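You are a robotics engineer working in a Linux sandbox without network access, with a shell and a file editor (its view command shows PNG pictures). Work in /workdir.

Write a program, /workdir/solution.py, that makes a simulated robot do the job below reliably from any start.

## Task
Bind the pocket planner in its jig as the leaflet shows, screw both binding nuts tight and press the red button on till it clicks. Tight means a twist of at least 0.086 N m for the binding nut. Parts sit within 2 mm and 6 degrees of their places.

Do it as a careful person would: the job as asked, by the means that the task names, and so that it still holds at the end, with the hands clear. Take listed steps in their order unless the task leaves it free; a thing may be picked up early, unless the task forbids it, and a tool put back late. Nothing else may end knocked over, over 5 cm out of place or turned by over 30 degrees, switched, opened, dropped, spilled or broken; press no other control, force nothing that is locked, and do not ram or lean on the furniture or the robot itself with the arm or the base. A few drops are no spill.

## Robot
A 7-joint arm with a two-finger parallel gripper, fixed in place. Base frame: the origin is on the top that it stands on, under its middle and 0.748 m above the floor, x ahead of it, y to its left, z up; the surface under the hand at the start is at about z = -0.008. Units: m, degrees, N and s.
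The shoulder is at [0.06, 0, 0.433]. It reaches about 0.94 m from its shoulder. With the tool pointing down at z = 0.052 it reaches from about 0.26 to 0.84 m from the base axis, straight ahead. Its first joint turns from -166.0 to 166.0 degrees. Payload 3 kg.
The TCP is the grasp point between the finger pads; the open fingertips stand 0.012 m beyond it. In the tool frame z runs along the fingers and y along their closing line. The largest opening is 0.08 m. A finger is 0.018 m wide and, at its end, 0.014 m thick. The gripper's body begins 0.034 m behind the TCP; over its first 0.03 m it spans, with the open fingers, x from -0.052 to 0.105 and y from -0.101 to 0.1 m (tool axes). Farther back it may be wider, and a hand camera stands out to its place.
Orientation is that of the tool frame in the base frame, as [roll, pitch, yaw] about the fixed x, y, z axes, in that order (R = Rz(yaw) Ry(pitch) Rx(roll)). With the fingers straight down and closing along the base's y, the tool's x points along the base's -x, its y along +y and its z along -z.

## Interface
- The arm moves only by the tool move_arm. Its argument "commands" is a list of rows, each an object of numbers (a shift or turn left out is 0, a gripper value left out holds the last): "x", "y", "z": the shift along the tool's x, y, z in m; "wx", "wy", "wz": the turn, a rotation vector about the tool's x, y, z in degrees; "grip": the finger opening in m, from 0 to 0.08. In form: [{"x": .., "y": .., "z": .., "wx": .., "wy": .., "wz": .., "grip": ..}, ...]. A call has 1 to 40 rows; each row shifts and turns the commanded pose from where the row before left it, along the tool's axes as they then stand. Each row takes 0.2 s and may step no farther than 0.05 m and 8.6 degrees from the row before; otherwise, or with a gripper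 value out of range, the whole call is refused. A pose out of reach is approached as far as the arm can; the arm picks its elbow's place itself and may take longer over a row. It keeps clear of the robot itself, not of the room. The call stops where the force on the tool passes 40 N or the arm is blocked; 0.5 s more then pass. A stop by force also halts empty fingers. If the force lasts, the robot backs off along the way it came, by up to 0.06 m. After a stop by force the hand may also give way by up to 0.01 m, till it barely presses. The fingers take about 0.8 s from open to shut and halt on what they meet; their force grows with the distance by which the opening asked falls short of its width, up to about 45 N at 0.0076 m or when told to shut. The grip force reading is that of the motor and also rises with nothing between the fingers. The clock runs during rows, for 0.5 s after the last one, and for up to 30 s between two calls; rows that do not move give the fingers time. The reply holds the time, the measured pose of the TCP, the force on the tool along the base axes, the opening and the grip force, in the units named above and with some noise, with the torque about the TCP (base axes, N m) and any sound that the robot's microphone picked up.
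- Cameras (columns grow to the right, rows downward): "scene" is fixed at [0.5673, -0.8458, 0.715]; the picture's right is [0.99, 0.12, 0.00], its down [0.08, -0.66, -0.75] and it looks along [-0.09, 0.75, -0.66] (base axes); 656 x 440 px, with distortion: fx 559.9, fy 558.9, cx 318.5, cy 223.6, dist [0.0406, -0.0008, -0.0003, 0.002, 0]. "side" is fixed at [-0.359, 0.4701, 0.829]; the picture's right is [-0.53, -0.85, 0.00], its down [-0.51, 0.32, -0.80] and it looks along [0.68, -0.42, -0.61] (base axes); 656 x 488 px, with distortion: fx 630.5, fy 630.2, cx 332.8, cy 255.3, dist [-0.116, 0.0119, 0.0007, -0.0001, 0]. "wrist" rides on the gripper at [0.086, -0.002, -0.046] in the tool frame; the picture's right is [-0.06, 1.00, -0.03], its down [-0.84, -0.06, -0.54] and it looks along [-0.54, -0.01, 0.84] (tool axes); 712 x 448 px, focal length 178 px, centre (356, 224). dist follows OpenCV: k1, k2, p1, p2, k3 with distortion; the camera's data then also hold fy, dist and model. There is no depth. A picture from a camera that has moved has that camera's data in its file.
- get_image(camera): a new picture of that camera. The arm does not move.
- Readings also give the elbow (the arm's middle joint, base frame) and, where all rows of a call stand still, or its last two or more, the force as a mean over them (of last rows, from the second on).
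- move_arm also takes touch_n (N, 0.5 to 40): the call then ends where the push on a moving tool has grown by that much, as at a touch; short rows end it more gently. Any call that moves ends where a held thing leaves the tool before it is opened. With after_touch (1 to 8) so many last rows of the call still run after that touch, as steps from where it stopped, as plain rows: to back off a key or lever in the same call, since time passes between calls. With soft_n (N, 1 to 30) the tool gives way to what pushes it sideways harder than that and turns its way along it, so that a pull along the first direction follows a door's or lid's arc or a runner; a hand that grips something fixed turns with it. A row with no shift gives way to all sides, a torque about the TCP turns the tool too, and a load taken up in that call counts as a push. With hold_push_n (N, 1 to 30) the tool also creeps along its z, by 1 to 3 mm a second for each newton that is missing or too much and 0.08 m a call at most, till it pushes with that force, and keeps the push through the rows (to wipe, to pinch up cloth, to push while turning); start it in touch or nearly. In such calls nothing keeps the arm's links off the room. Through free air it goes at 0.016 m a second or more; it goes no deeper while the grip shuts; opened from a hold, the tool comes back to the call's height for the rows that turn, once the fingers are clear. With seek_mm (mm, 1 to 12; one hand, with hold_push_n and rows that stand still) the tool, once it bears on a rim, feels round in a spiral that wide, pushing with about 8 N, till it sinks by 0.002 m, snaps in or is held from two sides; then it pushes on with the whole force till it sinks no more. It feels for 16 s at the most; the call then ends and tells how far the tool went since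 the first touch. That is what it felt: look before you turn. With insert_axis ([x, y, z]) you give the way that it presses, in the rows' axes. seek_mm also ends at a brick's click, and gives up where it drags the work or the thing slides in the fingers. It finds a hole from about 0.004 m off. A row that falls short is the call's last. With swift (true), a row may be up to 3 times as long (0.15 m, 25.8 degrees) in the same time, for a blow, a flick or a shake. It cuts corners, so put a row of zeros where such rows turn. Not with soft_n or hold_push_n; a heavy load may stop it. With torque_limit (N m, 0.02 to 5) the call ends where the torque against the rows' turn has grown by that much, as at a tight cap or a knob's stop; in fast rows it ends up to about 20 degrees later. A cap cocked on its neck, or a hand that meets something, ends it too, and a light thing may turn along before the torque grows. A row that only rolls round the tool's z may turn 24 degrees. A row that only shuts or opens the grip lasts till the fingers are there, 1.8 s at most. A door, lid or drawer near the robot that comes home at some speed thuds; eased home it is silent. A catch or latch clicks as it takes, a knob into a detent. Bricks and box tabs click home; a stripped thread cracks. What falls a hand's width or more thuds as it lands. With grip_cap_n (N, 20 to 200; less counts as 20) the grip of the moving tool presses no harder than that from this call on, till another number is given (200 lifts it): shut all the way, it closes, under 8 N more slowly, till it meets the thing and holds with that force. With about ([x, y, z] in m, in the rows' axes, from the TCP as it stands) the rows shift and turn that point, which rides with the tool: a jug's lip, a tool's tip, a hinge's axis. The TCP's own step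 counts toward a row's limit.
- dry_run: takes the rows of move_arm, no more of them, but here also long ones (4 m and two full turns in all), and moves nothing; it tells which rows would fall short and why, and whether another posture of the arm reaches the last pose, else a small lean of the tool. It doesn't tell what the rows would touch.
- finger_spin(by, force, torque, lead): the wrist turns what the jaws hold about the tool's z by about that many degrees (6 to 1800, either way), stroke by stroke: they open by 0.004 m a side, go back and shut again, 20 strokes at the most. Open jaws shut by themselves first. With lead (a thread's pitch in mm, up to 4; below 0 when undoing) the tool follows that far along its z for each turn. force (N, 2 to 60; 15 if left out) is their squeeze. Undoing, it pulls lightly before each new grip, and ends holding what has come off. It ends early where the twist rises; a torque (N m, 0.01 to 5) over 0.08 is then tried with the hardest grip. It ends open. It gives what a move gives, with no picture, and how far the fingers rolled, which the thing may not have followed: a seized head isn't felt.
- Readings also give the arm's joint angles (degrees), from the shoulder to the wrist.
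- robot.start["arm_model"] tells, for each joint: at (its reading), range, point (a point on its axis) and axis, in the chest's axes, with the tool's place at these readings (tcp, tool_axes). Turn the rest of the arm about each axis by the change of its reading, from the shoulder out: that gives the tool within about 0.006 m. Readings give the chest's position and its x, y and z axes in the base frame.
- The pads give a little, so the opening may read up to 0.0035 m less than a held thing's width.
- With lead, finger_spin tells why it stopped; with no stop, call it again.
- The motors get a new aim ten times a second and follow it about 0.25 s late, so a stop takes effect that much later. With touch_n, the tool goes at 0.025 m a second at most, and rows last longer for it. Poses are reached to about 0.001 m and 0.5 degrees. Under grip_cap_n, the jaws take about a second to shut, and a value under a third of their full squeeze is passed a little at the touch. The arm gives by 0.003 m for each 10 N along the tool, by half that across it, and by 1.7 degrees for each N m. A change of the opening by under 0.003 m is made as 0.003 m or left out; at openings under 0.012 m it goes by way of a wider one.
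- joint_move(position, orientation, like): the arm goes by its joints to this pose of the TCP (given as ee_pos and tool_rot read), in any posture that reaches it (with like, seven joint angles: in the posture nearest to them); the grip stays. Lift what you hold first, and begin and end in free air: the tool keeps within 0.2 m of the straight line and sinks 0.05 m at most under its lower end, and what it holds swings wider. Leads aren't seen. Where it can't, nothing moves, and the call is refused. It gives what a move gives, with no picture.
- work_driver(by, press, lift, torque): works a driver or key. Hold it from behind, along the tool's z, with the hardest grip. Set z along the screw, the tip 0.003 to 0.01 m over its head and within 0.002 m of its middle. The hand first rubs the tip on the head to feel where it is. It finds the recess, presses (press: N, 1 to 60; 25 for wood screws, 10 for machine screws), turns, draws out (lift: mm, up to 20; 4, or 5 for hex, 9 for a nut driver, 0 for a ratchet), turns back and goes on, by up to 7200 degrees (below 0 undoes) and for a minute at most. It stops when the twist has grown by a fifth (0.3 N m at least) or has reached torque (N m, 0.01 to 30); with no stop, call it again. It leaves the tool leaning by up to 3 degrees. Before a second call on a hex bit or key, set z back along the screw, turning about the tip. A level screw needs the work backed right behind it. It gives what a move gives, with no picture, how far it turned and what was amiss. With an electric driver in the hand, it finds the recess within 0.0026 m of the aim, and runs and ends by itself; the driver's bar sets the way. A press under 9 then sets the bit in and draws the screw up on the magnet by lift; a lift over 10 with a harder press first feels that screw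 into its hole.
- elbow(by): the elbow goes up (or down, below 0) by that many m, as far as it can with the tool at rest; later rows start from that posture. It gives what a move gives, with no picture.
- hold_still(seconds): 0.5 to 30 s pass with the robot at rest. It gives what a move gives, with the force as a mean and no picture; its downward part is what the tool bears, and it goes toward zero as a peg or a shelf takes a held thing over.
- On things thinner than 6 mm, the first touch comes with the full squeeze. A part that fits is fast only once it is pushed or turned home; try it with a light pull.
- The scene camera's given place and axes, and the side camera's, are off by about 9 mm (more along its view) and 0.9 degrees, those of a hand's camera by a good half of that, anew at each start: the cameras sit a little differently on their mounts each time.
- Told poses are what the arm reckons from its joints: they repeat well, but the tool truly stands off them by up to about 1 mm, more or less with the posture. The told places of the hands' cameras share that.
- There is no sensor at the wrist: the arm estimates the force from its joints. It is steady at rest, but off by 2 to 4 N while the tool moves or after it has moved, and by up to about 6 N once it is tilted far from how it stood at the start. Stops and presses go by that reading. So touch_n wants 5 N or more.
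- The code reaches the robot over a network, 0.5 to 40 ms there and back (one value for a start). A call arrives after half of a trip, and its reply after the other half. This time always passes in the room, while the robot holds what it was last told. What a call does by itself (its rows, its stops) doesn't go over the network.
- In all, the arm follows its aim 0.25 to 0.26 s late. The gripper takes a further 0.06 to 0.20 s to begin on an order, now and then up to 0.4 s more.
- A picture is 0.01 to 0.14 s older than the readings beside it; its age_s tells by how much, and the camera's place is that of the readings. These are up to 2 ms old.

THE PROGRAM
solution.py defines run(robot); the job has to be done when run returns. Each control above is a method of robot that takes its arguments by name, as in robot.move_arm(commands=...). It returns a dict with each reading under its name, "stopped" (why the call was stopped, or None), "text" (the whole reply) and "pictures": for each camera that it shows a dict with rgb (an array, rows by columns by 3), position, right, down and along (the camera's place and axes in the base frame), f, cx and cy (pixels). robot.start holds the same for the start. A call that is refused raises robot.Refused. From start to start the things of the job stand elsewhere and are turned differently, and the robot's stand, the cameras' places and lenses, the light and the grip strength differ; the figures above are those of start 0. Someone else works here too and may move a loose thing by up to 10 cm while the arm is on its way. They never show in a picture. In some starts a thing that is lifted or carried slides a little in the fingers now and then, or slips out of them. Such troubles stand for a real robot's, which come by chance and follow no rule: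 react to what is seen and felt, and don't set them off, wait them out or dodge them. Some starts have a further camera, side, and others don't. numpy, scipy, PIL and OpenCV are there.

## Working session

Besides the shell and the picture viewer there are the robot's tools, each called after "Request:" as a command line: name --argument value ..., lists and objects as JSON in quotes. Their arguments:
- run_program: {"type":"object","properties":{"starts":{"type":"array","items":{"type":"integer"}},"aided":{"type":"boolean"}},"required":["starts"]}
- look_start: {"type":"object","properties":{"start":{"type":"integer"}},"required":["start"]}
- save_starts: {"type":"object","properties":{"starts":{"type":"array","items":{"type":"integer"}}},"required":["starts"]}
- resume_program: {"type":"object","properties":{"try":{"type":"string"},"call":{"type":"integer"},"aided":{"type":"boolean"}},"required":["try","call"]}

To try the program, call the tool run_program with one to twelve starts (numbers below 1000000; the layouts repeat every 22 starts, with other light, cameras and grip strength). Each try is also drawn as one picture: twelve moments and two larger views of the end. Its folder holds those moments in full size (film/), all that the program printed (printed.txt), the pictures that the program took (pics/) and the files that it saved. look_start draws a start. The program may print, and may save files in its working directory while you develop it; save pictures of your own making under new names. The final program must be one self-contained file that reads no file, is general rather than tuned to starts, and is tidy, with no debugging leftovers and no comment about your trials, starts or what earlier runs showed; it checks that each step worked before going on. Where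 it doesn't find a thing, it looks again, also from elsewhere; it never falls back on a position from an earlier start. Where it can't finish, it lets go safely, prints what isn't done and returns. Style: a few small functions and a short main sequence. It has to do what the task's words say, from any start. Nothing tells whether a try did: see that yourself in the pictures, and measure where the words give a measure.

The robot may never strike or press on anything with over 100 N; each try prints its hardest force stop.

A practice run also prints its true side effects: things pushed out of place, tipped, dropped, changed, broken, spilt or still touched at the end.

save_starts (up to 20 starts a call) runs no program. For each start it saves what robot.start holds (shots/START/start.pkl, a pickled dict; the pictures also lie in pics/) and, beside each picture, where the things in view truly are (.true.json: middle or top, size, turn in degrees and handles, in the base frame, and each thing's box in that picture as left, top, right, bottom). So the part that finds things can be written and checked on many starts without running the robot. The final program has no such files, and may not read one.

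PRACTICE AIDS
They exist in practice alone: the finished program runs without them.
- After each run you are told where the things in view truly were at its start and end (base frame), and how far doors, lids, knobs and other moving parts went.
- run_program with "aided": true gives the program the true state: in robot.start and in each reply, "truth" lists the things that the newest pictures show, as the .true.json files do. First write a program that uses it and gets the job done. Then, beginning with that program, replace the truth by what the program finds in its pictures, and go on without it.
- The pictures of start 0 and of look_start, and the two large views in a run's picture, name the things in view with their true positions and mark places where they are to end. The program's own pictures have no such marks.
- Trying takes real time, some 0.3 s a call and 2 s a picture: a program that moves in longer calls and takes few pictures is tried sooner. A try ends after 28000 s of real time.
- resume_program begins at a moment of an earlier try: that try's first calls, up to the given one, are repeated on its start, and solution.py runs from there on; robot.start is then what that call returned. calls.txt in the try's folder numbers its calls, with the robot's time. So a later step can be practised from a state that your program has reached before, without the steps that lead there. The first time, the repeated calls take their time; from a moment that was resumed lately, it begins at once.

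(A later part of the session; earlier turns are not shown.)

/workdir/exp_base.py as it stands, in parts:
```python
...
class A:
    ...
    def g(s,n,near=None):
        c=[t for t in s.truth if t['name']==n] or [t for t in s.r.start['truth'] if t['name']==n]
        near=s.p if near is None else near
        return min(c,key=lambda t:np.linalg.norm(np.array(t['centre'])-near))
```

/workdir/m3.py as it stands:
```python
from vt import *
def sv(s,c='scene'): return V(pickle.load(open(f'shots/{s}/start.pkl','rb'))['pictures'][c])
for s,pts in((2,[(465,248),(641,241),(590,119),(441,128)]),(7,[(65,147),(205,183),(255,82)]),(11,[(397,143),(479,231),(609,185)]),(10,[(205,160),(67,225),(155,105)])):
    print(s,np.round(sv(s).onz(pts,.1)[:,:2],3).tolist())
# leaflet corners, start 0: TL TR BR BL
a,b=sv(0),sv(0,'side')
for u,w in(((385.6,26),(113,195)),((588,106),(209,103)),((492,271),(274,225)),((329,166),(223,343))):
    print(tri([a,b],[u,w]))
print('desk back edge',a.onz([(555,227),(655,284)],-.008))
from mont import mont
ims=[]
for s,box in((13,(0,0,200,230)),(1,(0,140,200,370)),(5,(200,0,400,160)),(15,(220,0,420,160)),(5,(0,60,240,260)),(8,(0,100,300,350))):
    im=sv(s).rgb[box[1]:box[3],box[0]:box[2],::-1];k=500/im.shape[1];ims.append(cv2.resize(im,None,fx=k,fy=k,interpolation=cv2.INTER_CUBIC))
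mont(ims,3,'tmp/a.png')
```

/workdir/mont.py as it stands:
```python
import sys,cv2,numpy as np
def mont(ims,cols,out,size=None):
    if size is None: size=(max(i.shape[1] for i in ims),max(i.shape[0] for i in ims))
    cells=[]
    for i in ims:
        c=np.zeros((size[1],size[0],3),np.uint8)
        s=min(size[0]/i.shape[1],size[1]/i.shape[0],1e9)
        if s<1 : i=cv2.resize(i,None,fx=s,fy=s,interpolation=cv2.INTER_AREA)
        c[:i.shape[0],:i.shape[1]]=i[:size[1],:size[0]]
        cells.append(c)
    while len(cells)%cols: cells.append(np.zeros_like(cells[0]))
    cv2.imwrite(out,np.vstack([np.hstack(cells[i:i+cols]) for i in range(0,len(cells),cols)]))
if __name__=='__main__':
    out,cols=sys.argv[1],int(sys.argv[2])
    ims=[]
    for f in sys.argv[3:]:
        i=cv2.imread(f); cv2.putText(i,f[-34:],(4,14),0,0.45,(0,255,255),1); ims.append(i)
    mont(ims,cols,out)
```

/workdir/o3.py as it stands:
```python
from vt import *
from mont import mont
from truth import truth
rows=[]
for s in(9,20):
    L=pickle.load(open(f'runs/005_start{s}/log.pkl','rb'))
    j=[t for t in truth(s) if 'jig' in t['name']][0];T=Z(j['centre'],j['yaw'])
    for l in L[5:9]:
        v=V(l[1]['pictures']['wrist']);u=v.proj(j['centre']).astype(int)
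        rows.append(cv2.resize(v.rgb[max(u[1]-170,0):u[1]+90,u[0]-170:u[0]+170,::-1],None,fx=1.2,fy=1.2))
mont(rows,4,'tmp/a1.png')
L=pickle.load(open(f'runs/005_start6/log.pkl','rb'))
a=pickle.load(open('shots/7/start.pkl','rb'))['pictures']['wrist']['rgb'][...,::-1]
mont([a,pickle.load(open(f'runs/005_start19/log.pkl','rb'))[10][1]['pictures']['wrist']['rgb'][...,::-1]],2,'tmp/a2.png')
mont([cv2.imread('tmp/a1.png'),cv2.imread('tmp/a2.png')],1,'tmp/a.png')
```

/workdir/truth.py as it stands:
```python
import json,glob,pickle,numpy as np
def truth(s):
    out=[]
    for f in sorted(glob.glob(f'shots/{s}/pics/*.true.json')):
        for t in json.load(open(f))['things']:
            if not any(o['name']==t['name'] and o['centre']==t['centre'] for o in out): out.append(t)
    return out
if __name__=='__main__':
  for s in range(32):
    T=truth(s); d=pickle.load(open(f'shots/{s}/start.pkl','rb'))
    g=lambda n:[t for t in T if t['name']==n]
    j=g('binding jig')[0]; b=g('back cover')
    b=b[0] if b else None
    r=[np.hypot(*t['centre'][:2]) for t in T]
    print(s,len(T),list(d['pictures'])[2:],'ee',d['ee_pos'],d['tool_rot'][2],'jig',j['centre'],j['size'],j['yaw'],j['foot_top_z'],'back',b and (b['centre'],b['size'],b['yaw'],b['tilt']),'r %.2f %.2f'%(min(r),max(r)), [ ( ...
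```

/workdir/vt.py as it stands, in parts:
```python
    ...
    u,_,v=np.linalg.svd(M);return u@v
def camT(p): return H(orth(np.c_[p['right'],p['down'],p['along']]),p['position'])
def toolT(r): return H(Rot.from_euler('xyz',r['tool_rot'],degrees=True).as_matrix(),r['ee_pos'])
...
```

View /workdir/start0/pics/000_scene.png

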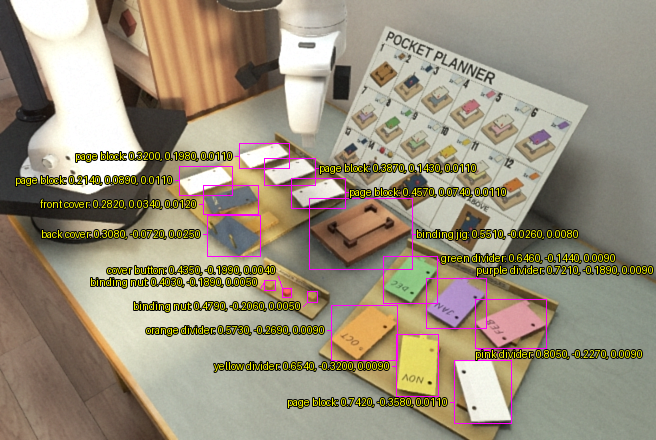

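```bash
cd /workdir && python -c "
import pickle,numpy as np,cv2
from mont import mont
L=pickle.load(open('runs/005_start0/log.pkl','rb'))
ims=[L[i][1]['pictures']['wrist']['rgb'][...,::-1] for i in (0,1,4,9,10,11)]
cv2.imwrite('tmp/a.png',np.vstack([np.hstack(ims[i:i+2]) for i in (0,2,4)]))
for t in L[0][1]['truth']: print(t)
"
```

```text
{'name': 'binding jig', 'centre': [0.551, -0.026, 0.008], 'size': [0.117, 0.157, 0.032], 'yaw': 133.0, 'tilt': 0, 'foot_top_z': [-0.008, 0.024]}
{'name': 'back cover', 'centre': [0.308, -0.072, 0.025], 'size': [0.055, 0.098, 0.041], 'yaw': 53.0, 'tilt': 13, 'foot_top_z': [-0.002, 0.052]}
{'name': 'page block', 'centre': [0.742, -0.358, 0.011], 'size': [0.055, 0.098, 0.004], 'yaw': 9.0, 'tilt': 0, 'foot_top_z': [0.009, 0.013]}
{'name': 'pink divider', 'centre': [0.805, -0.227, 0.009], 'size': [0.055, 0.106, 0.002], 'yaw': 124.0, 'tilt': 0, 'foot_top_z': [0.009, 0.01]}
{'name': 'page block', 'centre': [0.387, 0.143, 0.011], 'size': [0.055, 0.098, 0.004], 'yaw': -52.0, 'tilt': 0, 'foot_top_z': [0.009, 0.013]}
{'name': 'purple divider', 'centre': [0.721, -0.189, 0.009], 'size': [0.055, 0.106, 0.002], 'yaw': 145.0, 'tilt': 0, 'foot_top_z': [0.009, 0.01]}
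{'name': 'page block', 'centre': [0.457, 0.074, 0.011], 'size': [0.055, 0.098, 0.004], 'yaw': -54.0, 'tilt': 0, 'foot_top_z': [0.009, 0.013]}
{'name': 'green divider', 'centre': [0.646, -0.144, 0.009], 'size': [0.055, 0.106, 0.002], 'yaw': 151.0, 'tilt': 0, 'foot_top_z': [0.009, 0.01]}
{'name': 'page block', 'centre': [0.32, 0.198, 0.011], 'size': [0.055, 0.098, 0.004], 'yaw': -53.0, 'tilt': 0, 'foot_top_z': [0.009, 0.013]}
{'name': 'yellow divider', 'centre': [0.654, -0.32, 0.009], 'size': [0.055, 0.106, 0.002], 'yaw': 175.0, 'tilt': 0, 'foot_top_z': [0.009, 0.01]}
{'name': 'page block', 'centre': [0.214, 0.089, 0.011], 'size': [0.055, 0.098, 0.004], 'yaw': -51.0, 'tilt': 0, 'foot_top_z': [0.009, 0.013]}
{'name': 'orange divider', 'centre': [0.573, -0.269, 0.009], 'size': [0.055, 0.106, 0.002], 'yaw': 143.0, 'tilt': 0, 'foot_top_z': [0.009, 0.01]}
{'name': 'front cover', 'centre': [0.282, 0.034, 0.012], 'size': [0.055, 0.098, 0.006], 'yaw': 122.0, 'tilt': 0, 'foot_top_z': [0.009, 0.015]}
{'name': 'binding nut', 'centre': [0.403, -0.189, 0.005], 'size': [0.018, 0.018, 0.011], 'yaw': 105.0, 'tilt': 0, 'foot_top_z': [0.0, 0.011]}
{'name': 'binding nut', 'centre': [0.479, -0.206, 0.005], 'size': [0.018, 0.018, 0.011], 'yaw': 70.0, 'tilt': 0, 'foot_top_z': [0.0, 0.011]}
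{'name': 'cover button', 'centre': [0.435, -0.199, 0.004], 'size': [0.016, 0.016, 0.009], 'yaw': 132.0, 'tilt': 0, 'foot_top_z': [0.0, 0.009]}
```

View /workdir/tmp/a.png

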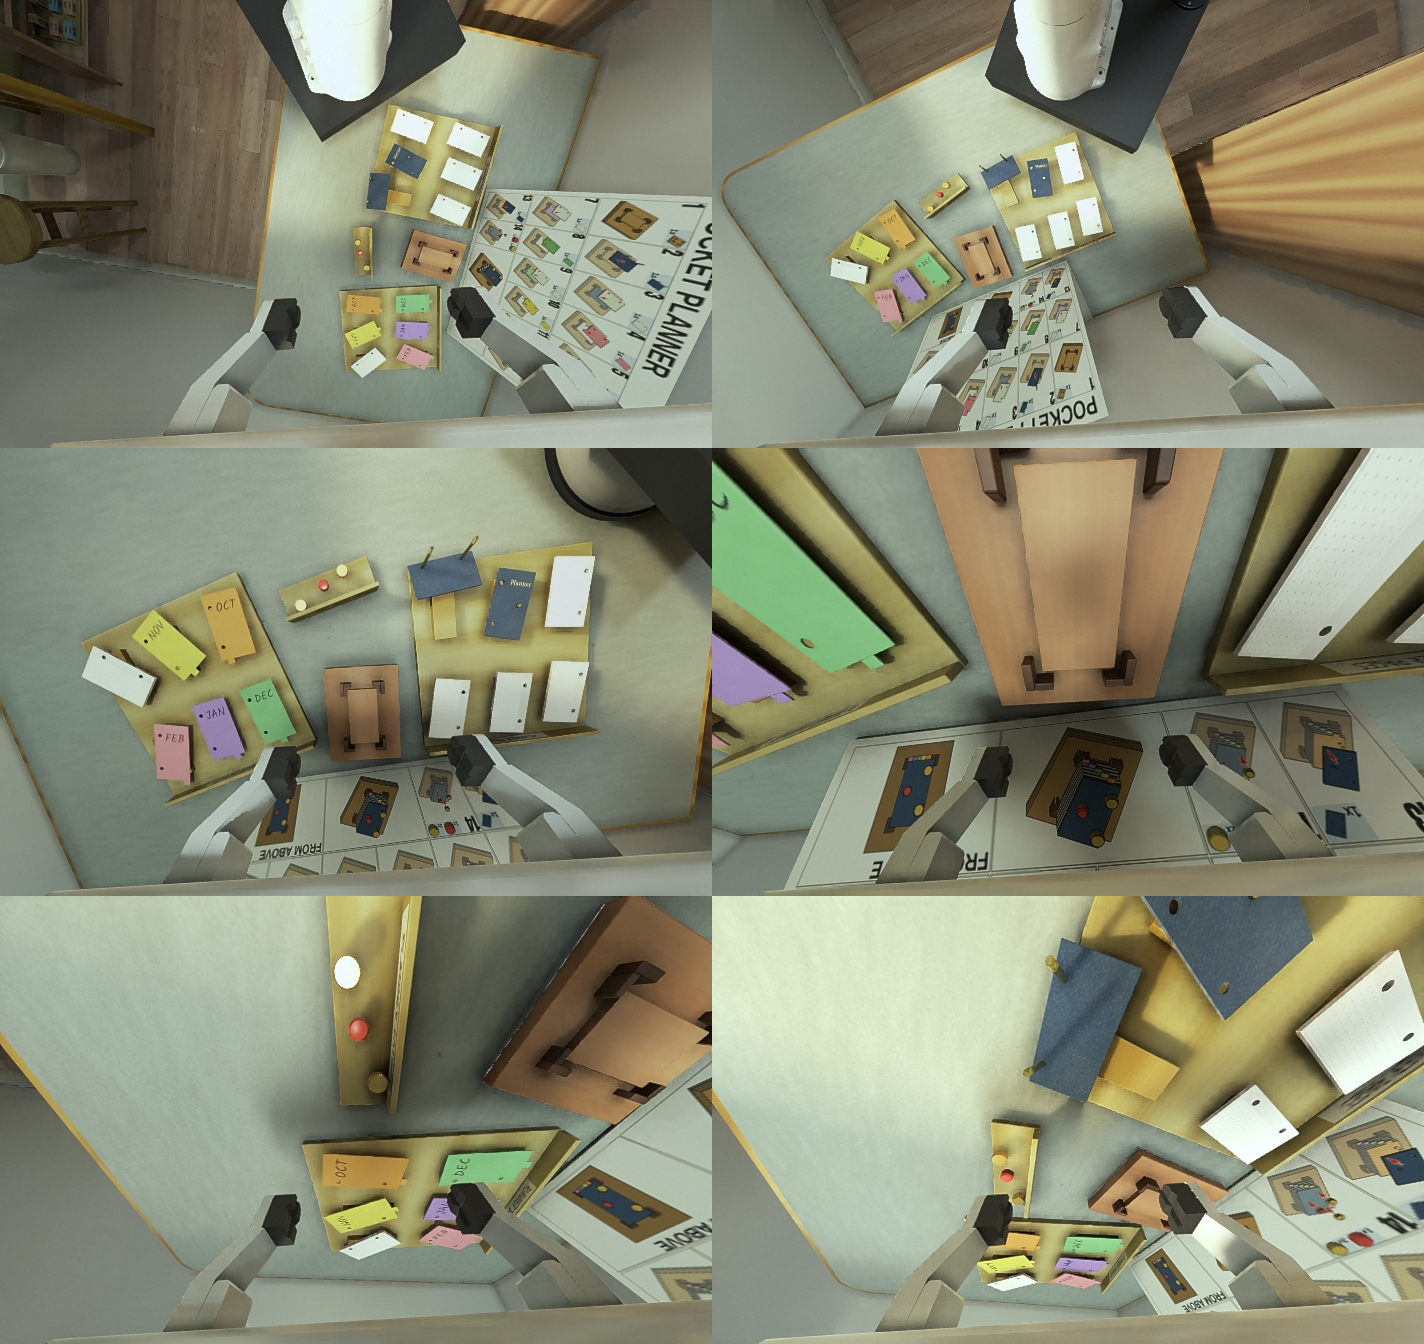

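```bash
mkdir -p /workdir/src /workdir/old && cd /workdir && mv ba0.py d1.py ef.py ef2.py m1.py m2.py m2b.py m3.py o1.py o2.py o3.py old/ && cat > src/10_head.py <<'EOF'
"""Bind the pocket planner: stack it in the jig, screw on the nuts, press on the button.

Every part is measured by fitting the edges of a small model to the hand camera's pictures.
Poses are 4 x 4 matrices in metres. Models are in nominal millimetres, with z up from the
part's underside; their true scale is measured together with the camera's mount.
"""
from collections import namedtuple
from itertools import permutations, product

import cv2
import numpy as np
from numpy.linalg import inv, norm
from scipy.spatial.transform import Rotation


class Trouble(Exception):
    """A step did not work."""


# ---------------------------------------------------------------- geometry

def shift(x=0.0, y=0.0, z=0.0):
    pose = np.eye(4)
    pose[:3, 3] = x, y, z
    return pose


def turn(x=0.0, y=0.0, z=0.0):
    """The turn by a rotation vector in degrees."""
    pose = np.eye(4)
    pose[:3, :3] = Rotation.from_rotvec([x, y, z], degrees=True).as_matrix()
    return pose


def apply(pose, points):
    return np.asarray(points, float) @ pose[:3, :3].T + pose[:3, 3]


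def place(pose):
    return pose[:3, 3]


def rotvec(pose):
    return Rotation.from_matrix(pose[:3, :3]).as_rotvec(degrees=True)


def bearing(vector):
    return np.degrees(np.arctan2(vector[1], vector[0]))


def heading(pose):
    return bearing(pose[:2, 0])


def unit(vectors):
    return vectors / (norm(vectors, axis=-1, keepdims=True) + 1e-12)


def at_height(points, z):
    return np.column_stack([points, np.full(len(points), z)])


EOF
cat > src/20_models.py <<'EOF'
# ---------------------------------------------------------------- models

Prism = namedtuple("Prism", "outline bottom top solid", defaults=[True])


def slab(half_x, half_y, bottom, top):
    return Prism(np.array([(-1, -1), (1, -1), (1, 1), (-1, 1)]) * [half_x, half_y], bottom, top)


def rod(centre, radius, bottom, top):
    angles = np.radians(np.arange(0, 360, 15))
    return Prism(centre + radius * np.c_[np.cos(angles), np.sin(angles)], bottom, top)


def punched(thickness):
    holes = [Prism(rod(post, 3.35, 0, 0).outline[::-1], 0, thickness, False) for post in POSTS]
    return [slab(27.7, 49.7, 0, thickness)] + holes


def guide(side_x, side_y):
    corner = [(28.8, 37), (33.8, 37), (33.8, 55.8), (17, 55.8), (17, 50.8), (28.8, 50.8)]
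    return Prism((np.array(corner) * [side_x, side_y])[::side_x * side_y], -8, 5)


POSTS, POST_TOP, STUD = [(-19, 30), (-19, -30)], 42, (12, 0)
JIG = [slab(59.4, 79.4, -28, -8), slab(23, 45, -8, 0)] + [guide(*s) for s in product((1, -1), (1, -1))]
BACK = [slab(27.7, 49.7, 0, 3)] + [rod(post, 2.5, 3, POST_TOP - 0.5) for post in POSTS]
FRONT = punched(3) + [rod(STUD, 3, 3, 6.5)]
PAGE, DIVIDER = punched(4), punched(1.6)
NUT, BUTTON = [rod((0, 0), 9, 0, 11)], [rod((0, 0), 8, 0, 9)]


EOF
cat > src/30_vision.py <<'EOF'
# ---------------------------------------------------------------- seeing

class Calibration:
    """How the hand camera truly sits, and how many metres a model's millimetre is."""

    def __init__(self):
        self.mount, self.mm = np.eye(4), 0.001


class View:
    """A picture and its camera; `blocks` are corner sets of what hides the scene in it."""

    def __init__(self, picture, calibration, blocks=()):
        self.rgb, self.focal, self.calibration = picture["rgb"], picture["f"], calibration
        self.centre = np.array([picture["cx"], picture["cy"]]) - 0.5
        self.told = shift(*picture["position"])
        axes = np.c_[picture["right"], picture["down"], picture["along"]]
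        self.told[:3, :3] = Rotation.from_matrix(axes).as_matrix()
        self.light = cv2.GaussianBlur((self.rgb.astype(np.float32) / 255) ** 2.2, (0, 0), 0.6)
        self.hidden = np.pad(np.zeros_like(self.rgb[3:-3, 3:-3, 0]), 3, constant_values=1)
        for corners in blocks:
            self.paint(self.hidden, corners, 5)

    @property
    def pose(self):
        return self.told @ self.calibration.mount

    def pixels(self, points):
        local = apply(inv(self.pose), points)
        return local[..., :2] / np.maximum(local[..., 2:], 0.005) * self.focal + self.centre

    def rays(self, pixels):
        return unit(at_height((pixels - self.centre) / self.focal, 1)) @ self.pose[:3, :3].T

    def paint(self, mask, points, rim):
        hull = cv2.convexHull(np.round(self.pixels(points)).astype(np.int32))
        cv2.fillConvexPoly(mask, hull, 1)
        cv2.polylines(mask, [hull], True, 1, rim)


def sample(image, pixels, how=cv2.INTER_CUBIC):
    grid = pixels.astype(np.float32).reshape(len(pixels), -1, 2)
    values = cv2.remap(image, grid, None, how, borderMode=cv2.BORDER_REPLICATE)
    return values.reshape(pixels.shape[:-1] + image.shape[2:])


def prism_edges(view, prism, frame):
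    """Rows of point, direction and doubt (pixels) along the edges that face the camera."""
    eye = apply(inv(frame), place(view.pose))
    corners, height = prism.outline, prism.top - prism.bottom
    sides = np.roll(corners, -1, 0) - corners
    faces = ((eye[:2] - corners) * sides[:, ::-1]) @ [1, -1] > 0
    counts = np.maximum(norm(sides, axis=1) // 2.5, 1).astype(int)
    side = np.repeat(np.arange(len(sides)), counts)
    spots = corners[side] + sides[side] * np.concatenate([(np.arange(n) + 0.5) / n for n in counts])[:, None]
    top, bottom = at_height(spots, prism.top), at_height(spots, prism.bottom)
    along = at_height(unit(sides[side]), 0)
    wall = abs(unit(np.cross(top - eye, along))[:, 2]) * height * view.focal / norm(top - eye, axis=1)
    wall *= faces[side]
    if not prism.solid:
        exits = spots + (eye[:2] - spots) * height / eye[2] - corners.mean(0)
        wall *= norm(exits, axis=1) < norm(spots - corners.mean(0), axis=1)
    wide, sharp = wall > 3, np.zeros(len(wall))
    rows = [np.c_[top, along, sharp][wide | (wall == 0)], np.c_[bottom, along, sharp][wide],
            np.c_[(top + bottom) / 2, along, wall / 2][~wide & (wall > 0)]]
    for i in np.nonzero(faces != np.roll(faces, 1))[0] if wall.max() > 6 and prism.solid else ():
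        rows += [[[*corners[i], z, 0, 0, 1, 0]] for z in np.arange(prism.bottom + 2, prism.top - 1, 2)]
    return np.vstack(rows)


def model_edges(view, model, pose):
    """The unhidden edge points of a model: places, directions, doubts and prism numbers."""
    frame = pose @ np.diag([view.calibration.mm] * 3 + [1])
    hidden, rows = view.hidden.copy(), []
    for number, prism in reversed(list(enumerate(model))):
        edges = prism_edges(view, prism, frame)
        free = sample(hidden, view.pixels(apply(frame, edges[:, :3])), cv2.INTER_NEAREST) == 0
        rows.append(at_height(edges[free], number))
        if prism.solid:
            view.paint(hidden, apply(frame, prism_corners(prism)), 3)
    rows = np.vstack(rows)
    return apply(frame, rows[:, :3]), rows[:, 3:6] @ pose[:3, :3].T, rows[:, 6], rows[:, 7]


def prism_corners(prism):
    return np.vstack([at_height(prism.outline, z) for z in (prism.bottom, prism.top)])


def find_edges(view, points, directions, reach):
    """Seek each edge across its direction: unit normals, offsets (NaN for none) and contrasts."""
    pixels = view.pixels(points)
    along = unit(view.pixels(points + 1e-4 * directions) - pixels)
    across, steps = along[:, ::-1] * [-1, 1], np.arange(-reach - 1, reach + 1.1, 0.5)
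    line = pixels[:, None] + across[:, None] * steps[:, None]
    before, middle, after = (sample(view.light, line + k * along[:, None]) for k in (-1, 0, 1))
    profile = np.maximum(before + middle + after, 0) / 3
    slope = profile[:, 2:] - profile[:, :-2]
    rise, level = norm(slope, axis=2), profile[:, 2:-2].mean(2) + 0.004
    left, peak, right = rise[:, :-2], rise[:, 1:-1], rise[:, 2:]
    strength = peak / level ** 0.55
    good = (peak >= left) & (peak > right) & (strength > 0.03) & (peak > norm(after - before, axis=2)[:, 2:-2])
    merit = good * np.sqrt(strength) * np.exp(-0.5 * (steps[2:-2] / reach) ** 2)
    best = np.arange(len(points)), merit.argmax(1)
    offsets = steps[2:-2] + 0.25 * (left - right) / np.minimum(left - 2 * peak + right, -1e-9)
    contrast = np.tanh(2 * slope[:, 1:-1].mean(2) / level)
    return across, np.where(good[best], offsets[best], np.nan), contrast[best]


def edge_equations(view, model, pose, reach):
    """Rows of: slopes by pose (6), camera mount (6), scale and glare; offset, doubt, prism."""
    points, directions, doubts, numbers = model_edges(view, model, pose)
    if not len(points):
        return np.zeros((0, 17))
    across, offsets, contrast = find_edges(view, points, directions, reach)
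    local, arms = apply(inv(view.pose), points), points - place(pose)
    pull = np.c_[across, -(across * local[:, :2]).sum(1) / local[:, 2]] * view.focal / local[:, 2:]
    world = pull @ view.pose[:3, :3].T
    return np.c_[world, np.radians(np.cross(arms, world)), -pull, np.radians(np.cross(pull, local)),
                 (arms * world).sum(1), -contrast, offsets + 0.2 * contrast, doubts, numbers]


Fit = namedtuple("Fit", "pose body detail")


def fit(views, model, pose, rise=0.01, tilt=0.0, reach=6, calibrate=False):
    """Fit a model to the views. `rise` and `tilt` say how unsure its height and level are.

    The result tells which share of the edges was found, of its body and of its details.
    """
    calibration = views[0].calibration
    freedom = np.r_[0.02, 0.02, rise, tilt, tilt, 20, np.repeat([0.005, 1, 0.05], [3, 3, 1]) * calibrate, 0.1]
    total = np.zeros(14)
    for span in np.round(2 * np.geomspace(reach, 1.5, 6)) / 2:
        rows = np.vstack([edge_equations(view, model, pose, span) for view in views])
        found = rows[np.isfinite(rows[:, 14])]
        slopes, offsets, step = found[:, :14] * freedom, found[:, 14], np.zeros(14)
        for spread in np.geomspace(span, span / 5, 5):
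            weighted = slopes.T / (spread ** 2 + found[:, 15] ** 2 + (offsets - slopes @ step) ** 2) / 4
            step = np.linalg.solve(weighted @ slopes + np.eye(14), weighted @ offsets - total)
        total, step = total + step, step * freedom
        pose = shift(*place(pose) + step[:3]) @ turn(*step[3:6]) @ shift(*-place(pose)) @ pose
        calibration.mount = calibration.mount @ shift(*step[6:9]) @ turn(*step[9:12])
        calibration.mm *= 1 + step[12]
    hits = abs(rows[:, 14] - rows[:, 13] * total[13] * freedom[13]) < 0.8 + rows[:, 15]
    body = rows[:, 16] == 0
    return Fit(pose, hits[body].sum() / max(body.sum(), 20), hits[~body].sum() / max((~body).sum(), 20))


def plan_view(view, centre, radius, pitch):
    """The level plane round `centre` as seen from above: its points, colours and hidden parts."""
    steps = np.arange(-radius, radius, pitch)
    points = centre + np.stack([*np.meshgrid(steps, steps), np.zeros((len(steps),) * 2)], -1)
    pixels = view.pixels(points)
    return points, sample(view.light, pixels, cv2.INTER_LINEAR), sample(view.hidden, pixels, cv2.INTER_NEAREST)


def search(view, model, centre, radius, count):
    """The level poses within `radius` of `centre` at which the model's outline matches best."""
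    mm, body = view.calibration.mm, model[0]
    size = norm(body.outline, axis=1).max()
    half = int(np.clip(size / 1.6, 10, 50))
    pitch, lift = size * mm / half, np.array([0, 0, body.top * mm])
    points, light, hidden = plan_view(view, centre + lift, radius + size * mm, pitch)
    shade = cv2.GaussianBlur(np.log(light + 0.01), (0, 0), 1)
    slope = cv2.Sobel(shade, -1, 1, 0) + 1j * cv2.Sobel(shade, -1, 0, 1)
    slope = (slope - 0.6 * slope.mean(2, keepdims=True)) ** 2
    field = slope.sum(2) / (abs(slope).sum(2) + 0.05) * (hidden == 0)
    field = np.dstack([field.real, field.imag]).astype(np.float32)
    outline = body.outline @ [1, 1j] * mm / pitch
    sides = np.roll(outline, -1) - outline
    spots = outline + sides * np.linspace(0.05, 0.95, 24)[:, None]
    yaws, scores = np.arange(0, 180 if len(outline) == 4 else 1, 3), []
    for spin in np.exp(1j * np.radians(yaws)):
        kernel, cells = np.zeros((2 * half + 1,) * 2, complex), np.round(spots * spin) + half * (1 + 1j)
        np.add.at(kernel, (cells.imag.astype(int), cells.real.astype(int)), -(sides * spin / abs(sides)) ** 2)
        kernel = np.dstack([kernel.real, kernel.imag]).astype(np.float32) / spots.size
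        scores.append(cv2.matchTemplate(field, kernel, cv2.TM_CCORR))
    best, which = np.max(scores, 0), np.argmax(scores, 0)
    peaks = np.argwhere((best == cv2.dilate(best, np.ones((7, 7)))) & (best > 0.25))
    peaks = sorted(map(tuple, peaks), key=lambda peak: -best[peak])[:count]
    return [shift(*points[i + half, j + half] - lift) @ turn(z=yaws[which[i, j]]) for i, j in peaks]


EOF
cat > dv.py <<'EOF'
"""offline helpers: loads src/*.py into this namespace"""
import glob,pickle,time,sys,json,os
for _f in sorted(glob.glob('/workdir/src/[0-8]*.py')): exec(compile(open(_f).read(),_f,'exec'))
np.set_printoptions(suppress=True,linewidth=200,precision=3)
def toolT(r):
    T=shift(*r['ee_pos']);T[:3,:3]=Rotation.from_euler('xyz',r['tool_rot'],degrees=True).as_matrix();return T
def hblocks(T,w):
    B=[[(x,s*(w/2+y),z) for x in(-.0095,.0095) for y,z in((0,.012),(.014,.012),(0,-.04),(.028,-.04))] for s in(1,-1)]
    B.append(list(product((-.03,.02),(-.1,.1),(-.033,-.04))))
    return [apply(T,b) for b in B]
def mkview(l,cal): return View(l[1]['pictures']['wrist'],cal,hblocks(toolT(l[0]),l[0]['opening']))
def overlay(v,items,k=2,box=None):
    im=cv2.resize(v.rgb[...,::-1],None,fx=k,fy=k,interpolation=cv2.INTER_CUBIC);U=[]
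    for model,pose in items:
        P,Dn,db,nu=model_edges(v,model,pose)
        if not len(P): continue
        _,off,_=find_edges(v,P,Dn,1.5)
        for u,o,d in zip(v.pixels(P),off,db):
            U.append(u);cv2.circle(im,tuple(np.round(((u+.5)*k-.5)*16).astype(int)),12,(0,255,0) if abs(o)<.9+d else (255,0,255),-1,cv2.LINE_AA,4)
    if box:
        c=(np.min(U,0)+np.max(U,0))/2*k if U else np.array(im.shape[1::-1])/2
        im=cv2.getRectSubPix(im,box,tuple(np.round(c)+.5))
    return im
def sheet(ims,cols,out='tmp/a.png'):
    h=max(i.shape[0] for i in ims);w=max(i.shape[1] for i in ims)
    ims=[np.pad(i,((0,h-i.shape[0]),(0,w-i.shape[1]),(0,0))) for i in ims];ims+=[ims[0]*0]*(-len(ims)%cols)
    cv2.imwrite(out,np.vstack([np.hstack(ims[i:i+cols]) for i in range(0,len(ims),cols)]))
EOF
cat > t1.py <<'EOF'
from dv import *
ims=[]
for s in (0,4,6,9,13,17,19,20):
    L=pickle.load(open(f'runs/005_start{s}/log.pkl','rb'));cal=Calibration()
    vs=[mkview(l,cal) for l in L[:12]]
    tj=[t for t in L[6][1]['truth'] if 'jig' in t['name']][0]
    t0=time.time()
    for i in (0,4):
        c=search(vs[i],JIG,np.array([.5,0,.022]),.35,6)
        F=[fit([vs[i]],JIG,p,rise=.03,reach=3) for p in c]
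        print(s,i,[(round(norm(place(f.pose)[:2]-tj['centre'][:2])*1e3),round(float(f.body),2),round(float(f.detail),2)) for f in F[:4]],round(time.time()-t0,1))
    f=max(F,key=lambda f:f.body+f.detail)
    f=fit(vs[2:5],JIG,f.pose,rise=.03,reach=8,calibrate=True)
    for k in (8,3): f=fit(vs[2:10],JIG,f.pose,reach=k,calibrate=True)
    print('   ',place(f.pose)*1e3,heading(f.pose).round(1),tj['centre'],tj['yaw'],tj['foot_top_z'],tj['size'],'mm %.4f'%(cal.mm*1e3),place(cal.mount)*1e3,rotvec(cal.mount),f.body.round(2),f.detail.round(2))
    ims.append(overlay(vs[6],[(JIG,f.pose)],2,(500,500)))
sheet(ims[:6],3)
EOF
python t1.py
```

```text
0 0 [(14, 0.98, 0.8), (195, 0.8, 0.1), (300, 0.72, 0.19), (284, 0.62, 0.06)] 0.7
0 4 [(4, 0.95, 0.87), (287, 0.58, 0.16), (309, 0.41, 0.09), (261, 0.72, 0.07)] 1.4
    [550.984 -26.491  16.256] 132.7 [0.551, -0.026, 0.008] 133.0 [-0.008, 0.024] [0.117, 0.157, 0.032] mm 0.9736 [-5.168 -2.031  5.396] [-0.293  0.35   0.266] 0.7 0.65
4 0 [(307, 0.59, 0.12), (312, 0.6, 0.15), (223, 0.65, 0.05), (261, 0.53, 0.23)] 0.7
4 4 [(306, 0.53, 0.09), (321, 0.53, 0.03), (226, 0.66, 0.1), (261, 0.53, 0.07)] 1.4
    [275.372 270.351  27.075] 96.5 [0.451, 0.393, 0.008] 5.0 [-0.009, 0.025] [0.124, 0.166, 0.034] mm 0.9714 [-3.348 -1.734  1.036] [-1.278 -0.042  0.092] 0.43 0.13
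6 0 [(202, 0.66, 0.24), (304, 0.76, 0.2), (13, 0.98, 0.74), (209, 0.55, 0.24)] 0.7
6 4 [(8, 0.64, 0.49), (306, 0.5, 0.2), (44, 0.37, 0.39), (304, 0.56, 0.16)] 1.3
    [262.494 354.539  21.099] 91.3 [0.263, 0.355, 0.009] -89.0 [-0.007, 0.025] [0.116, 0.155, 0.032] mm 0.9684 [-3.591 -0.839  6.776] [-0.185  0.151 -0.126] 0.74 0.77
9 0 [(202, 0.68, 0.12), (176, 0.59, 0.21), (290, 0.56, 0.18), (202, 0.64, 0.16)] 0.7
9 4 [(223, 0.54, 0.14), (177, 0.55, 0.14), (293, 0.51, 0.13), (211, 0.61, 0.04)] 1.3
    [534.891 304.589  11.85 ] 11.6 [0.362, 0.383, 0.012] 16.0 [-0.003, 0.027] [0.112, 0.149, 0.031] mm 1.0229 [ 4.274 -8.437  1.194] [-0.357 -0.742 -0.207] 0.43 0.15
13 0 [(34, 0.98, 0.82), (215, 0.65, 0.17), (325, 0.79, 0.2), (210, 0.61, 0.06)] 0.7
13 4 [(1, 0.75, 0.26), (219, 0.7, 0.19), (13, 0.66, 0.26), (208, 0.53, 0.08)] 1.3
    [538.572 247.323  16.801] 175.0 [0.523, 0.24, 0.006] -4.0 [-0.009, 0.022] [0.114, 0.153, 0.031] mm 0.9394 [-4.732 -1.566 -5.105] [-0.323 -0.595  0.28 ] 0.5 0.34
17 0 [(12, 0.99, 0.72), (309, 0.63, 0.14), (303, 0.39, 0.05), (187, 0.51, 0.04)] 0.6
17 4 [(9, 0.98, 0.77), (313, 0.44, 0.05), (12, 0.76, 0.36), (310, 0.49, 0.07)] 1.3
    [538.804 -50.45   20.623] 121.1 [0.538, -0.05, 0.01] -59.0 [-0.006, 0.026] [0.119, 0.158, 0.033] mm 0.9871 [-1.06  -5.031  7.162] [0.356 0.107 0.067] 0.74 0.72
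19 0 [(232, 0.65, 0.07), (221, 0.61, 0.1), (212, 0.45, 0.07), (240, 0.54, 0.15)] 0.7
19 4 [(215, 0.48, 0.09), (235, 0.59, 0.02), (236, 0.51, 0.08), (187, 0.3, 0.12)] 1.3
    [582.084 247.24   13.984] 90.0 [0.387, 0.378, 0.014] -7.0 [-0.003, 0.03] [0.119, 0.158, 0.033] mm 0.9599 [ 0.066  4.715 -1.371] [0.16  0.003 0.043] 0.47 0.03
20 0 [(10, 0.97, 0.76), (266, 0.66, 0.14), (346, 0.72, 0.05), (205, 0.6, 0.17)] 0.6
20 4 [(5, 0.99, 0.78), (261, 0.63, 0.06), (272, 0.6, 0.09), (338, 0.6, 0.05)] 1.4
    [323.346 321.744  25.257] 91.7 [0.323, 0.322, 0.016] -88.0 [0.0, 0.032] [0.118, 0.157, 0.032] mm 0.9794 [-3.944 -2.558 12.123] [-0.333 -0.18  -0.03 ] 0.7 0.57
```

View /workdir/tmp/a.png

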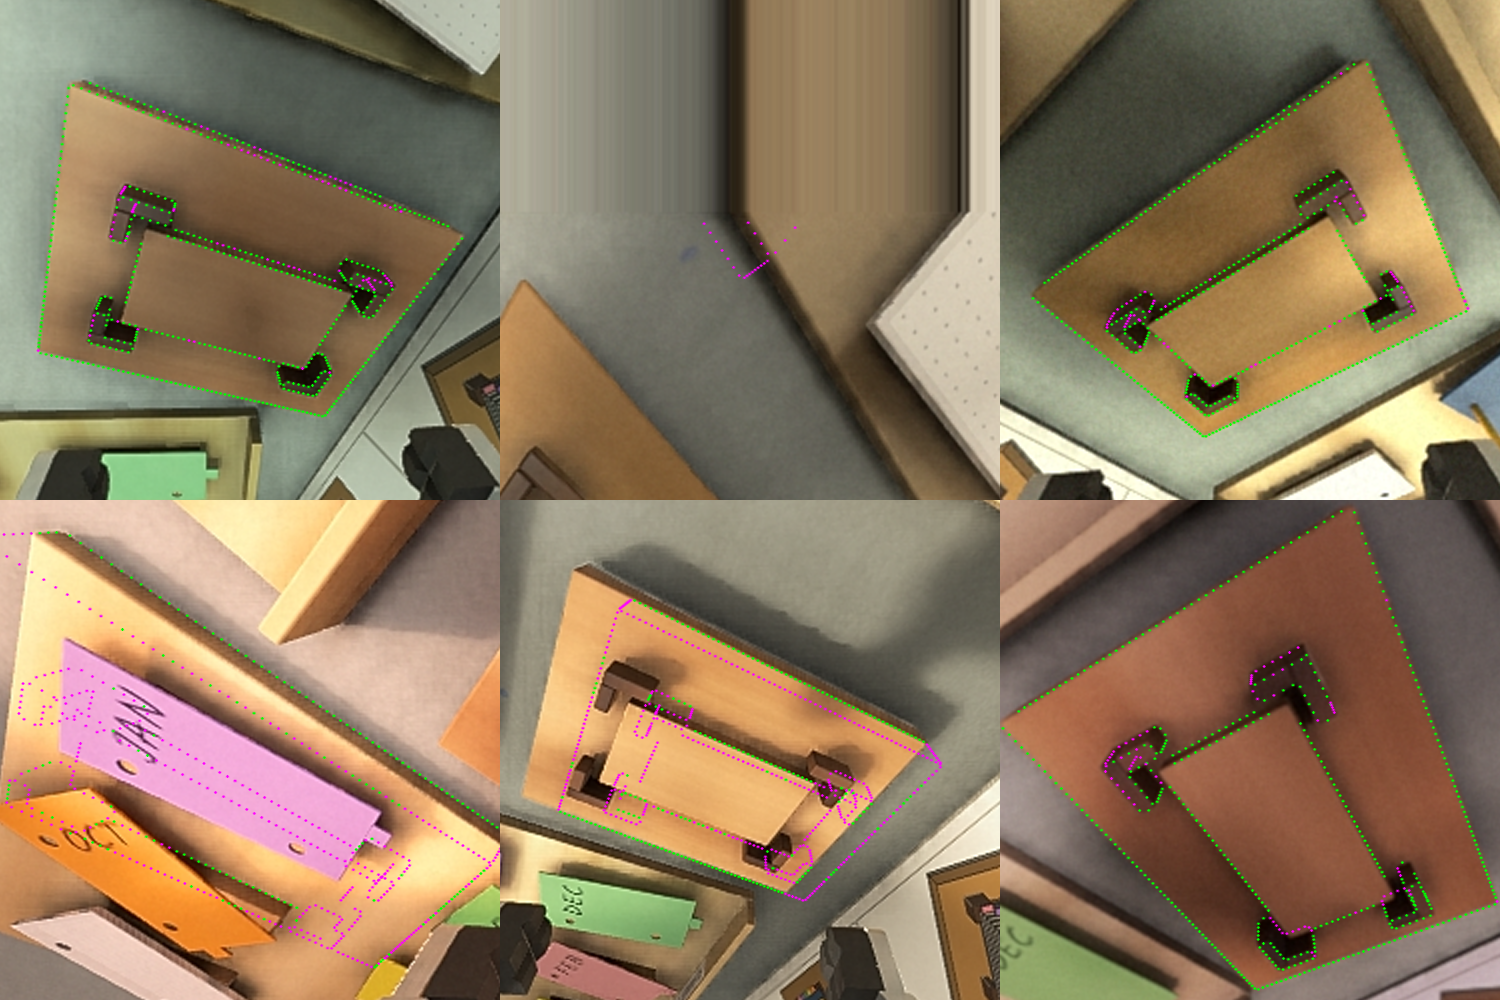

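```bash
cd /workdir && cat > t1.py <<'EOF'
from dv import *
ims=[]
for s in (0,4,6,9,13,17,19,20):
    L=pickle.load(open(f'runs/005_start{s}/log.pkl','rb'));cal=Calibration()
    vs=[mkview(l,cal) for l in L[:12]]
    tjs=[[t for t in l[1]['truth'] if 'jig' in t['name']] for l in L[:10]];tj=tjs[6][0]
    print(s,set(tuple(t[0]['centre']) for t in tjs if t))
    t0=time.time()
    for i in (0,4):
        c=search(vs[i],JIG,np.array([.45,.15,.022]),.4,6)
        F=[fit([vs[i]],JIG,p,rise=.03,reach=3) for p in c]
        print('   ',i,[(round(norm(place(f.pose)[:2]-tj['centre'][:2])*1e3),round(float(f.body),2),round(float(f.detail),2)) for f in F[:6]],round(time.time()-t0,1))
    f=max(F,key=lambda f:f.body+f.detail)
    for k in (8,8,3): f=fit(vs[4:10],JIG,f.pose,reach=k,calibrate=True)
    print('   ',place(f.pose)*1e3,heading(f.pose).round(1),tj['centre'],tj['yaw'],tj['foot_top_z'],tj['size'],'mm %.4f'%(cal.mm*1e3),place(cal.mount)*1e3,rotvec(cal.mount),f.body.round(2),f.detail.round(2))
    G=[fit([v],JIG,f.pose,reach=3) for v in vs[2:10]]
    print('    sup',np.round([g.body for g in G],2));print(np.round([(place(g.pose)-place(f.pose))*1e3 for g in G],1).T)
    ims.append(overlay(vs[9],[(JIG,f.pose)],2,(700,560)))
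sheet(ims[:4],2)
EOF
python t1.py; python - <<'EOF'
from truth import *
for s in range(22):
    T=truth(s);j=[t for t in T if 'jig' in t['name']][0];d=pickle.load(open(f'shots/{s}/start.pkl','rb'))
    c=j['centre'];print(s,'jig r %.2f az %.0f yaw %.0f'%(np.hypot(c[0]-.06,c[1]),np.degrees(np.arctan2(c[1],c[0]-.06)),j['yaw']%180),'ee',np.round(d['ee_pos'],2),end=' | ' if s%2==0 else '\n')
EOF
```

```text
0 {(0.551, -0.026, 0.008)}
    0 [(14, 0.98, 0.81), (195, 0.8, 0.1), (299, 0.74, 0.2), (284, 0.61, 0.06), (325, 0.66, 0.11), (323, 0.55, 0.18)] 0.9
    4 [(4, 0.95, 0.87), (288, 0.56, 0.13), (305, 0.45, 0.08), (199, 0.65, 0.14), (276, 0.45, 0.05), (289, 0.42, 0.14)] 1.7
    [550.944 -26.493  14.707] 132.6 [0.551, -0.026, 0.008] 133.0 [-0.008, 0.024] [0.117, 0.157, 0.032] mm 0.9838 [-5.321 -3.146  5.173] [-0.371  0.351  0.359] 0.73 0.68
    sup [0.99 0.99 0.96 0.95 0.83 0.96 0.99 0.97]
[[ 2.2 -0.8  0.7  0.1 -0.1 -0.2 -0.4  0.2]
 [-0.9  2.6  0.2  0.1  0.1  0.1  0.  -0.1]
 [-2.6 -1.5 -1.4  0.1  0.1 -0.3 -0.4  0.1]]
4 {(0.451, 0.393, 0.008)}
    0 [(203, 0.59, 0.1), (10, 0.99, 0.68), (310, 0.58, 0.1), (321, 0.66, 0.08), (297, 0.69, 0.18), (201, 0.66, 0.19)] 0.9
    4 [(306, 0.54, 0.09), (291, 0.49, 0.02), (321, 0.54, 0.02), (13, 0.48, 0.66), (12, 0.97, 0.89), (226, 0.66, 0.1)] 1.7
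    [447.459 382.644  45.295] 5.9 [0.451, 0.393, 0.008] 5.0 [-0.009, 0.025] [0.124, 0.166, 0.034] mm 0.9639 [0.89  2.87  3.455] [-0.33  -0.191 -0.734] 0.44 0.27
    sup [0.51 0.68 0.97 0.4  0.15 0.51 0.43 0.19]
[[-1.   9.7  0.  -0.4 -0.8  1.6  0.4  0.2]
 [ 0.7 -3.2  0.1 -0.3  0.   0.4  0.3 -0. ]
 [ 0.8 11.5 -0.2 -0.4  0.6  1.6  0.5  0.4]]
6 {(0.263, 0.355, 0.009)}
    0 [(13, 0.98, 0.74), (179, 0.54, 0.26), (202, 0.66, 0.25), (304, 0.75, 0.19), (209, 0.57, 0.27), (303, 0.51, 0.18)] 0.8
    4 [(5, 0.99, 0.92), (306, 0.39, 0.26), (305, 0.44, 0.18), (24, 0.77, 0.42), (42, 0.49, 0.3), (29, 0.56, 0.21)] 1.6
    [262.503 354.534  21.336] 91.4 [0.263, 0.355, 0.009] -89.0 [-0.007, 0.025] [0.116, 0.155, 0.032] mm 0.9694 [-3.608 -0.725  6.441] [-0.184  0.167 -0.137] 0.77 0.76
    sup [0.99 0.8  0.99 0.97 0.98 0.97 0.98 0.98]
[[ 0.8  0.9  0.7  0.1 -0.1  0.6 -0.   0. ]
 [ 0.9 -0.4 -0.2  0.   0.  -0.1 -0.1 -0.1]
 [-1.1 -0.6 -1.2 -0.2  0.   0.6  0.1 -0.2]]
9 {(0.362, 0.383, 0.012)}
    0 [(27, 0.99, 0.78), (225, 0.58, 0.07), (229, 0.68, 0.1), (293, 0.66, 0.2), (182, 0.8, 0.14), (21, 0.64, 0.34)] 0.8
    4 [(3, 1.0, 0.91), (269, 0.64, 0.08), (28, 0.56, 0.23), (223, 0.53, 0.14), (315, 0.44, 0.11), (173, 0.62, 0.12)] 1.7
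    [362.778 383.155  20.239] 15.6 [0.362, 0.383, 0.012] 16.0 [-0.003, 0.027] [0.112, 0.149, 0.031] mm 0.9363 [-0.603  2.157  5.028] [-0.411 -0.563 -0.028] 0.63 0.67
    sup [0.99 0.97 1.   0.99 0.99 1.   0.99 1.  ]
[[ 1.1 -1.4 -0.   0.3 -0.2  0.1 -0.   0. ]
 [ 1.5  0.4  0.4 -0.  -0.1  0.1 -0.1  0. ]
 [-2.4 -0.8 -0.9 -0.5  0.1  0.1 -0.4 -0. ]]
13 {(0.523, 0.24, 0.006)}
    0 [(33, 0.99, 0.76), (215, 0.66, 0.16), (325, 0.79, 0.18), (210, 0.59, 0.06), (319, 0.72, 0.19), (176, 0.5, 0.28)] 0.9
    4 [(1, 0.75, 0.28), (13, 0.69, 0.25), (219, 0.67, 0.22), (208, 0.53, 0.08), (219, 0.48, 0.15), (226, 0.7, 0.1)] 1.7
    [522.997 239.831  17.071] 175.8 [0.523, 0.24, 0.006] -4.0 [-0.009, 0.022] [0.114, 0.153, 0.031] mm 0.9474 [ 3.217 -5.651 -5.501] [ 0.09   0.431 -0.337] 0.33 0.5
    sup [0.99 0.96 0.99 0.93 0.95 0.88 0.77 1.  ]
[[ 1.4 -0.8  0.1  0.   0.2 -0.1 -0.1  0. ]
 [ 2.2  0.9  0.4  0.  -0.  -0.  -0.  -0.1]
 [-3.6 -2.  -1.  -0.2 -0.1 -0.2  0.1 -0.3]]
17 {(0.538, -0.05, 0.01)}
    0 [(12, 0.99, 0.73), (309, 0.62, 0.14), (304, 0.37, 0.04), (187, 0.52, 0.05), (307, 0.65, 0.05), (162, 0.71, 0.18)] 0.9
    4 [(9, 0.98, 0.77), (12, 0.76, 0.36), (311, 0.44, 0.04), (310, 0.5, 0.07), (304, 0.4, 0.04), (204, 0.53, 0.15)] 1.7
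    [538.839 -50.428  22.332] 121.1 [0.538, -0.05, 0.01] -59.0 [-0.006, 0.026] [0.119, 0.158, 0.033] mm 0.9869 [-0.939 -3.938  5.778] [0.418 0.083 0.043] 0.77 0.74
    sup [0.98 0.7  0.98 0.85 0.99 0.89 0.97 0.97]
[[ 3.1  0.1  0.9 -0.  -0.1  0.1  0.4  0.2]
 [ 0.3  2.4  0.5  0.1  0.1  0.1  0.1  0. ]
 [-3.8 -2.6 -1.5  0.2  0.   0.   0.3 -0.3]]
19 {(0.387, 0.378, 0.014)}
    0 [(6, 0.95, 0.66), (196, 0.59, 0.07), (304, 0.71, 0.07), (231, 0.66, 0.07), (221, 0.61, 0.1), (212, 0.47, 0.11)] 0.9
    4 [(2, 0.96, 0.74), (300, 0.44, 0.1), (235, 0.58, 0.03), (215, 0.48, 0.1), (233, 0.48, 0.1), (280, 0.45, 0.04)] 1.8
    [386.899 377.839  24.298] 173.2 [0.387, 0.378, 0.014] -7.0 [-0.003, 0.03] [0.119, 0.158, 0.033] mm 0.9851 [0.586 4.431 2.033] [ 0.065 -0.102  0.126] 0.9 0.71
    sup [0.98 0.92 0.95 0.95 0.96 0.93 0.98 0.97]
[[ 1.5 -0.4 -0.1 -0.  -0.1  0.1 -0.  -0. ]
 [ 1.3  1.1  0.7  0.2 -0.3  0.1 -0.   0.2]
 [-2.7 -0.5 -1.3  0.4  0.2 -0.3  0.1 -0.2]]
20 {(0.323, 0.322, 0.016)}
    0 [(9, 0.97, 0.76), (266, 0.68, 0.14), (346, 0.72, 0.05), (204, 0.63, 0.16), (272, 0.64, 0.18), (304, 0.6, 0.16)] 0.9
    4 [(5, 0.99, 0.78), (261, 0.63, 0.05), (273, 0.6, 0.07), (338, 0.6, 0.05), (300, 0.34, 0.09), (324, 0.45, 0.09)] 1.7
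    [323.363 321.703  26.795] 91.6 [0.323, 0.322, 0.016] -88.0 [0.0, 0.032] [0.118, 0.157, 0.032] mm 0.9804 [-4.049 -1.05  10.757] [-0.147 -0.177  0.095] 0.72 0.64
    sup [0.99 0.9  0.99 0.96 0.98 0.88 0.96 1.  ]
[[ 2.3 -0.1  1.  -0.1  0.  -0.2  0.3  0.2]
 [ 1.7 -0.3 -0.1  0.1 -0.1  0.2 -0.1 -0.1]
 [-4.4 -0.6 -2.   0.1  0.3  0.1 -0.2 -0.3]]
0 jig r 0.49 az -3 yaw 133 ee [ 0.47 -0.12  0.29] | 1 jig r 0.48 az -15 yaw 130 ee [ 0.3  -0.41  0.35]
2 jig r 0.41 az 4 yaw 41 ee [ 0.5  -0.25  0.24] | 3 jig r 0.48 az 47 yaw 3 ee [ 0.48 -0.09  0.28]
4 jig r 0.55 az 45 yaw 5 ee [0.43 0.22 0.34] | 5 jig r 0.51 az -58 yaw 77 ee [ 0.25 -0.33  0.26]
6 jig r 0.41 az 60 yaw 91 ee [0.55 0.11 0.31] | 7 jig r 0.48 az -8 yaw 124 ee [0.5  0.25 0.32]
8 jig r 0.38 az -39 yaw 83 ee [ 0.47 -0.13  0.31] | 9 jig r 0.49 az 52 yaw 16 ee [0.51 0.23 0.29]
10 jig r 0.52 az 37 yaw 178 ee [0.17 0.5  0.29] | 11 jig r 0.38 az -15 yaw 23 ee [ 0.39 -0.25  0.3 ]
12 jig r 0.52 az 36 yaw 15 ee [0.47 0.31 0.32] | 13 jig r 0.52 az 27 yaw 176 ee [ 0.46 -0.14  0.31]
14 jig r 0.50 az 48 yaw 13 ee [0.11 0.38 0.33] | 15 jig r 0.48 az -5 yaw 138 ee [ 0.47 -0.1   0.31]
16 jig r 0.48 az 53 yaw 8 ee [0.13 0.39 0.24] | 17 jig r 0.48 az -6 yaw 121 ee [ 0.37 -0.31  0.28]
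18 jig r 0.48 az 30 yaw 171 ee [0.24 0.37 0.32] | 19 jig r 0.50 az 49 yaw 173 ee [0.15 0.53 0.27]
20 jig r 0.42 az 51 yaw 92 ee [0.51 0.22 0.31] | 21 jig r 0.42 az 47 yaw 85 ee [-0.01  0.47  0.29]
```

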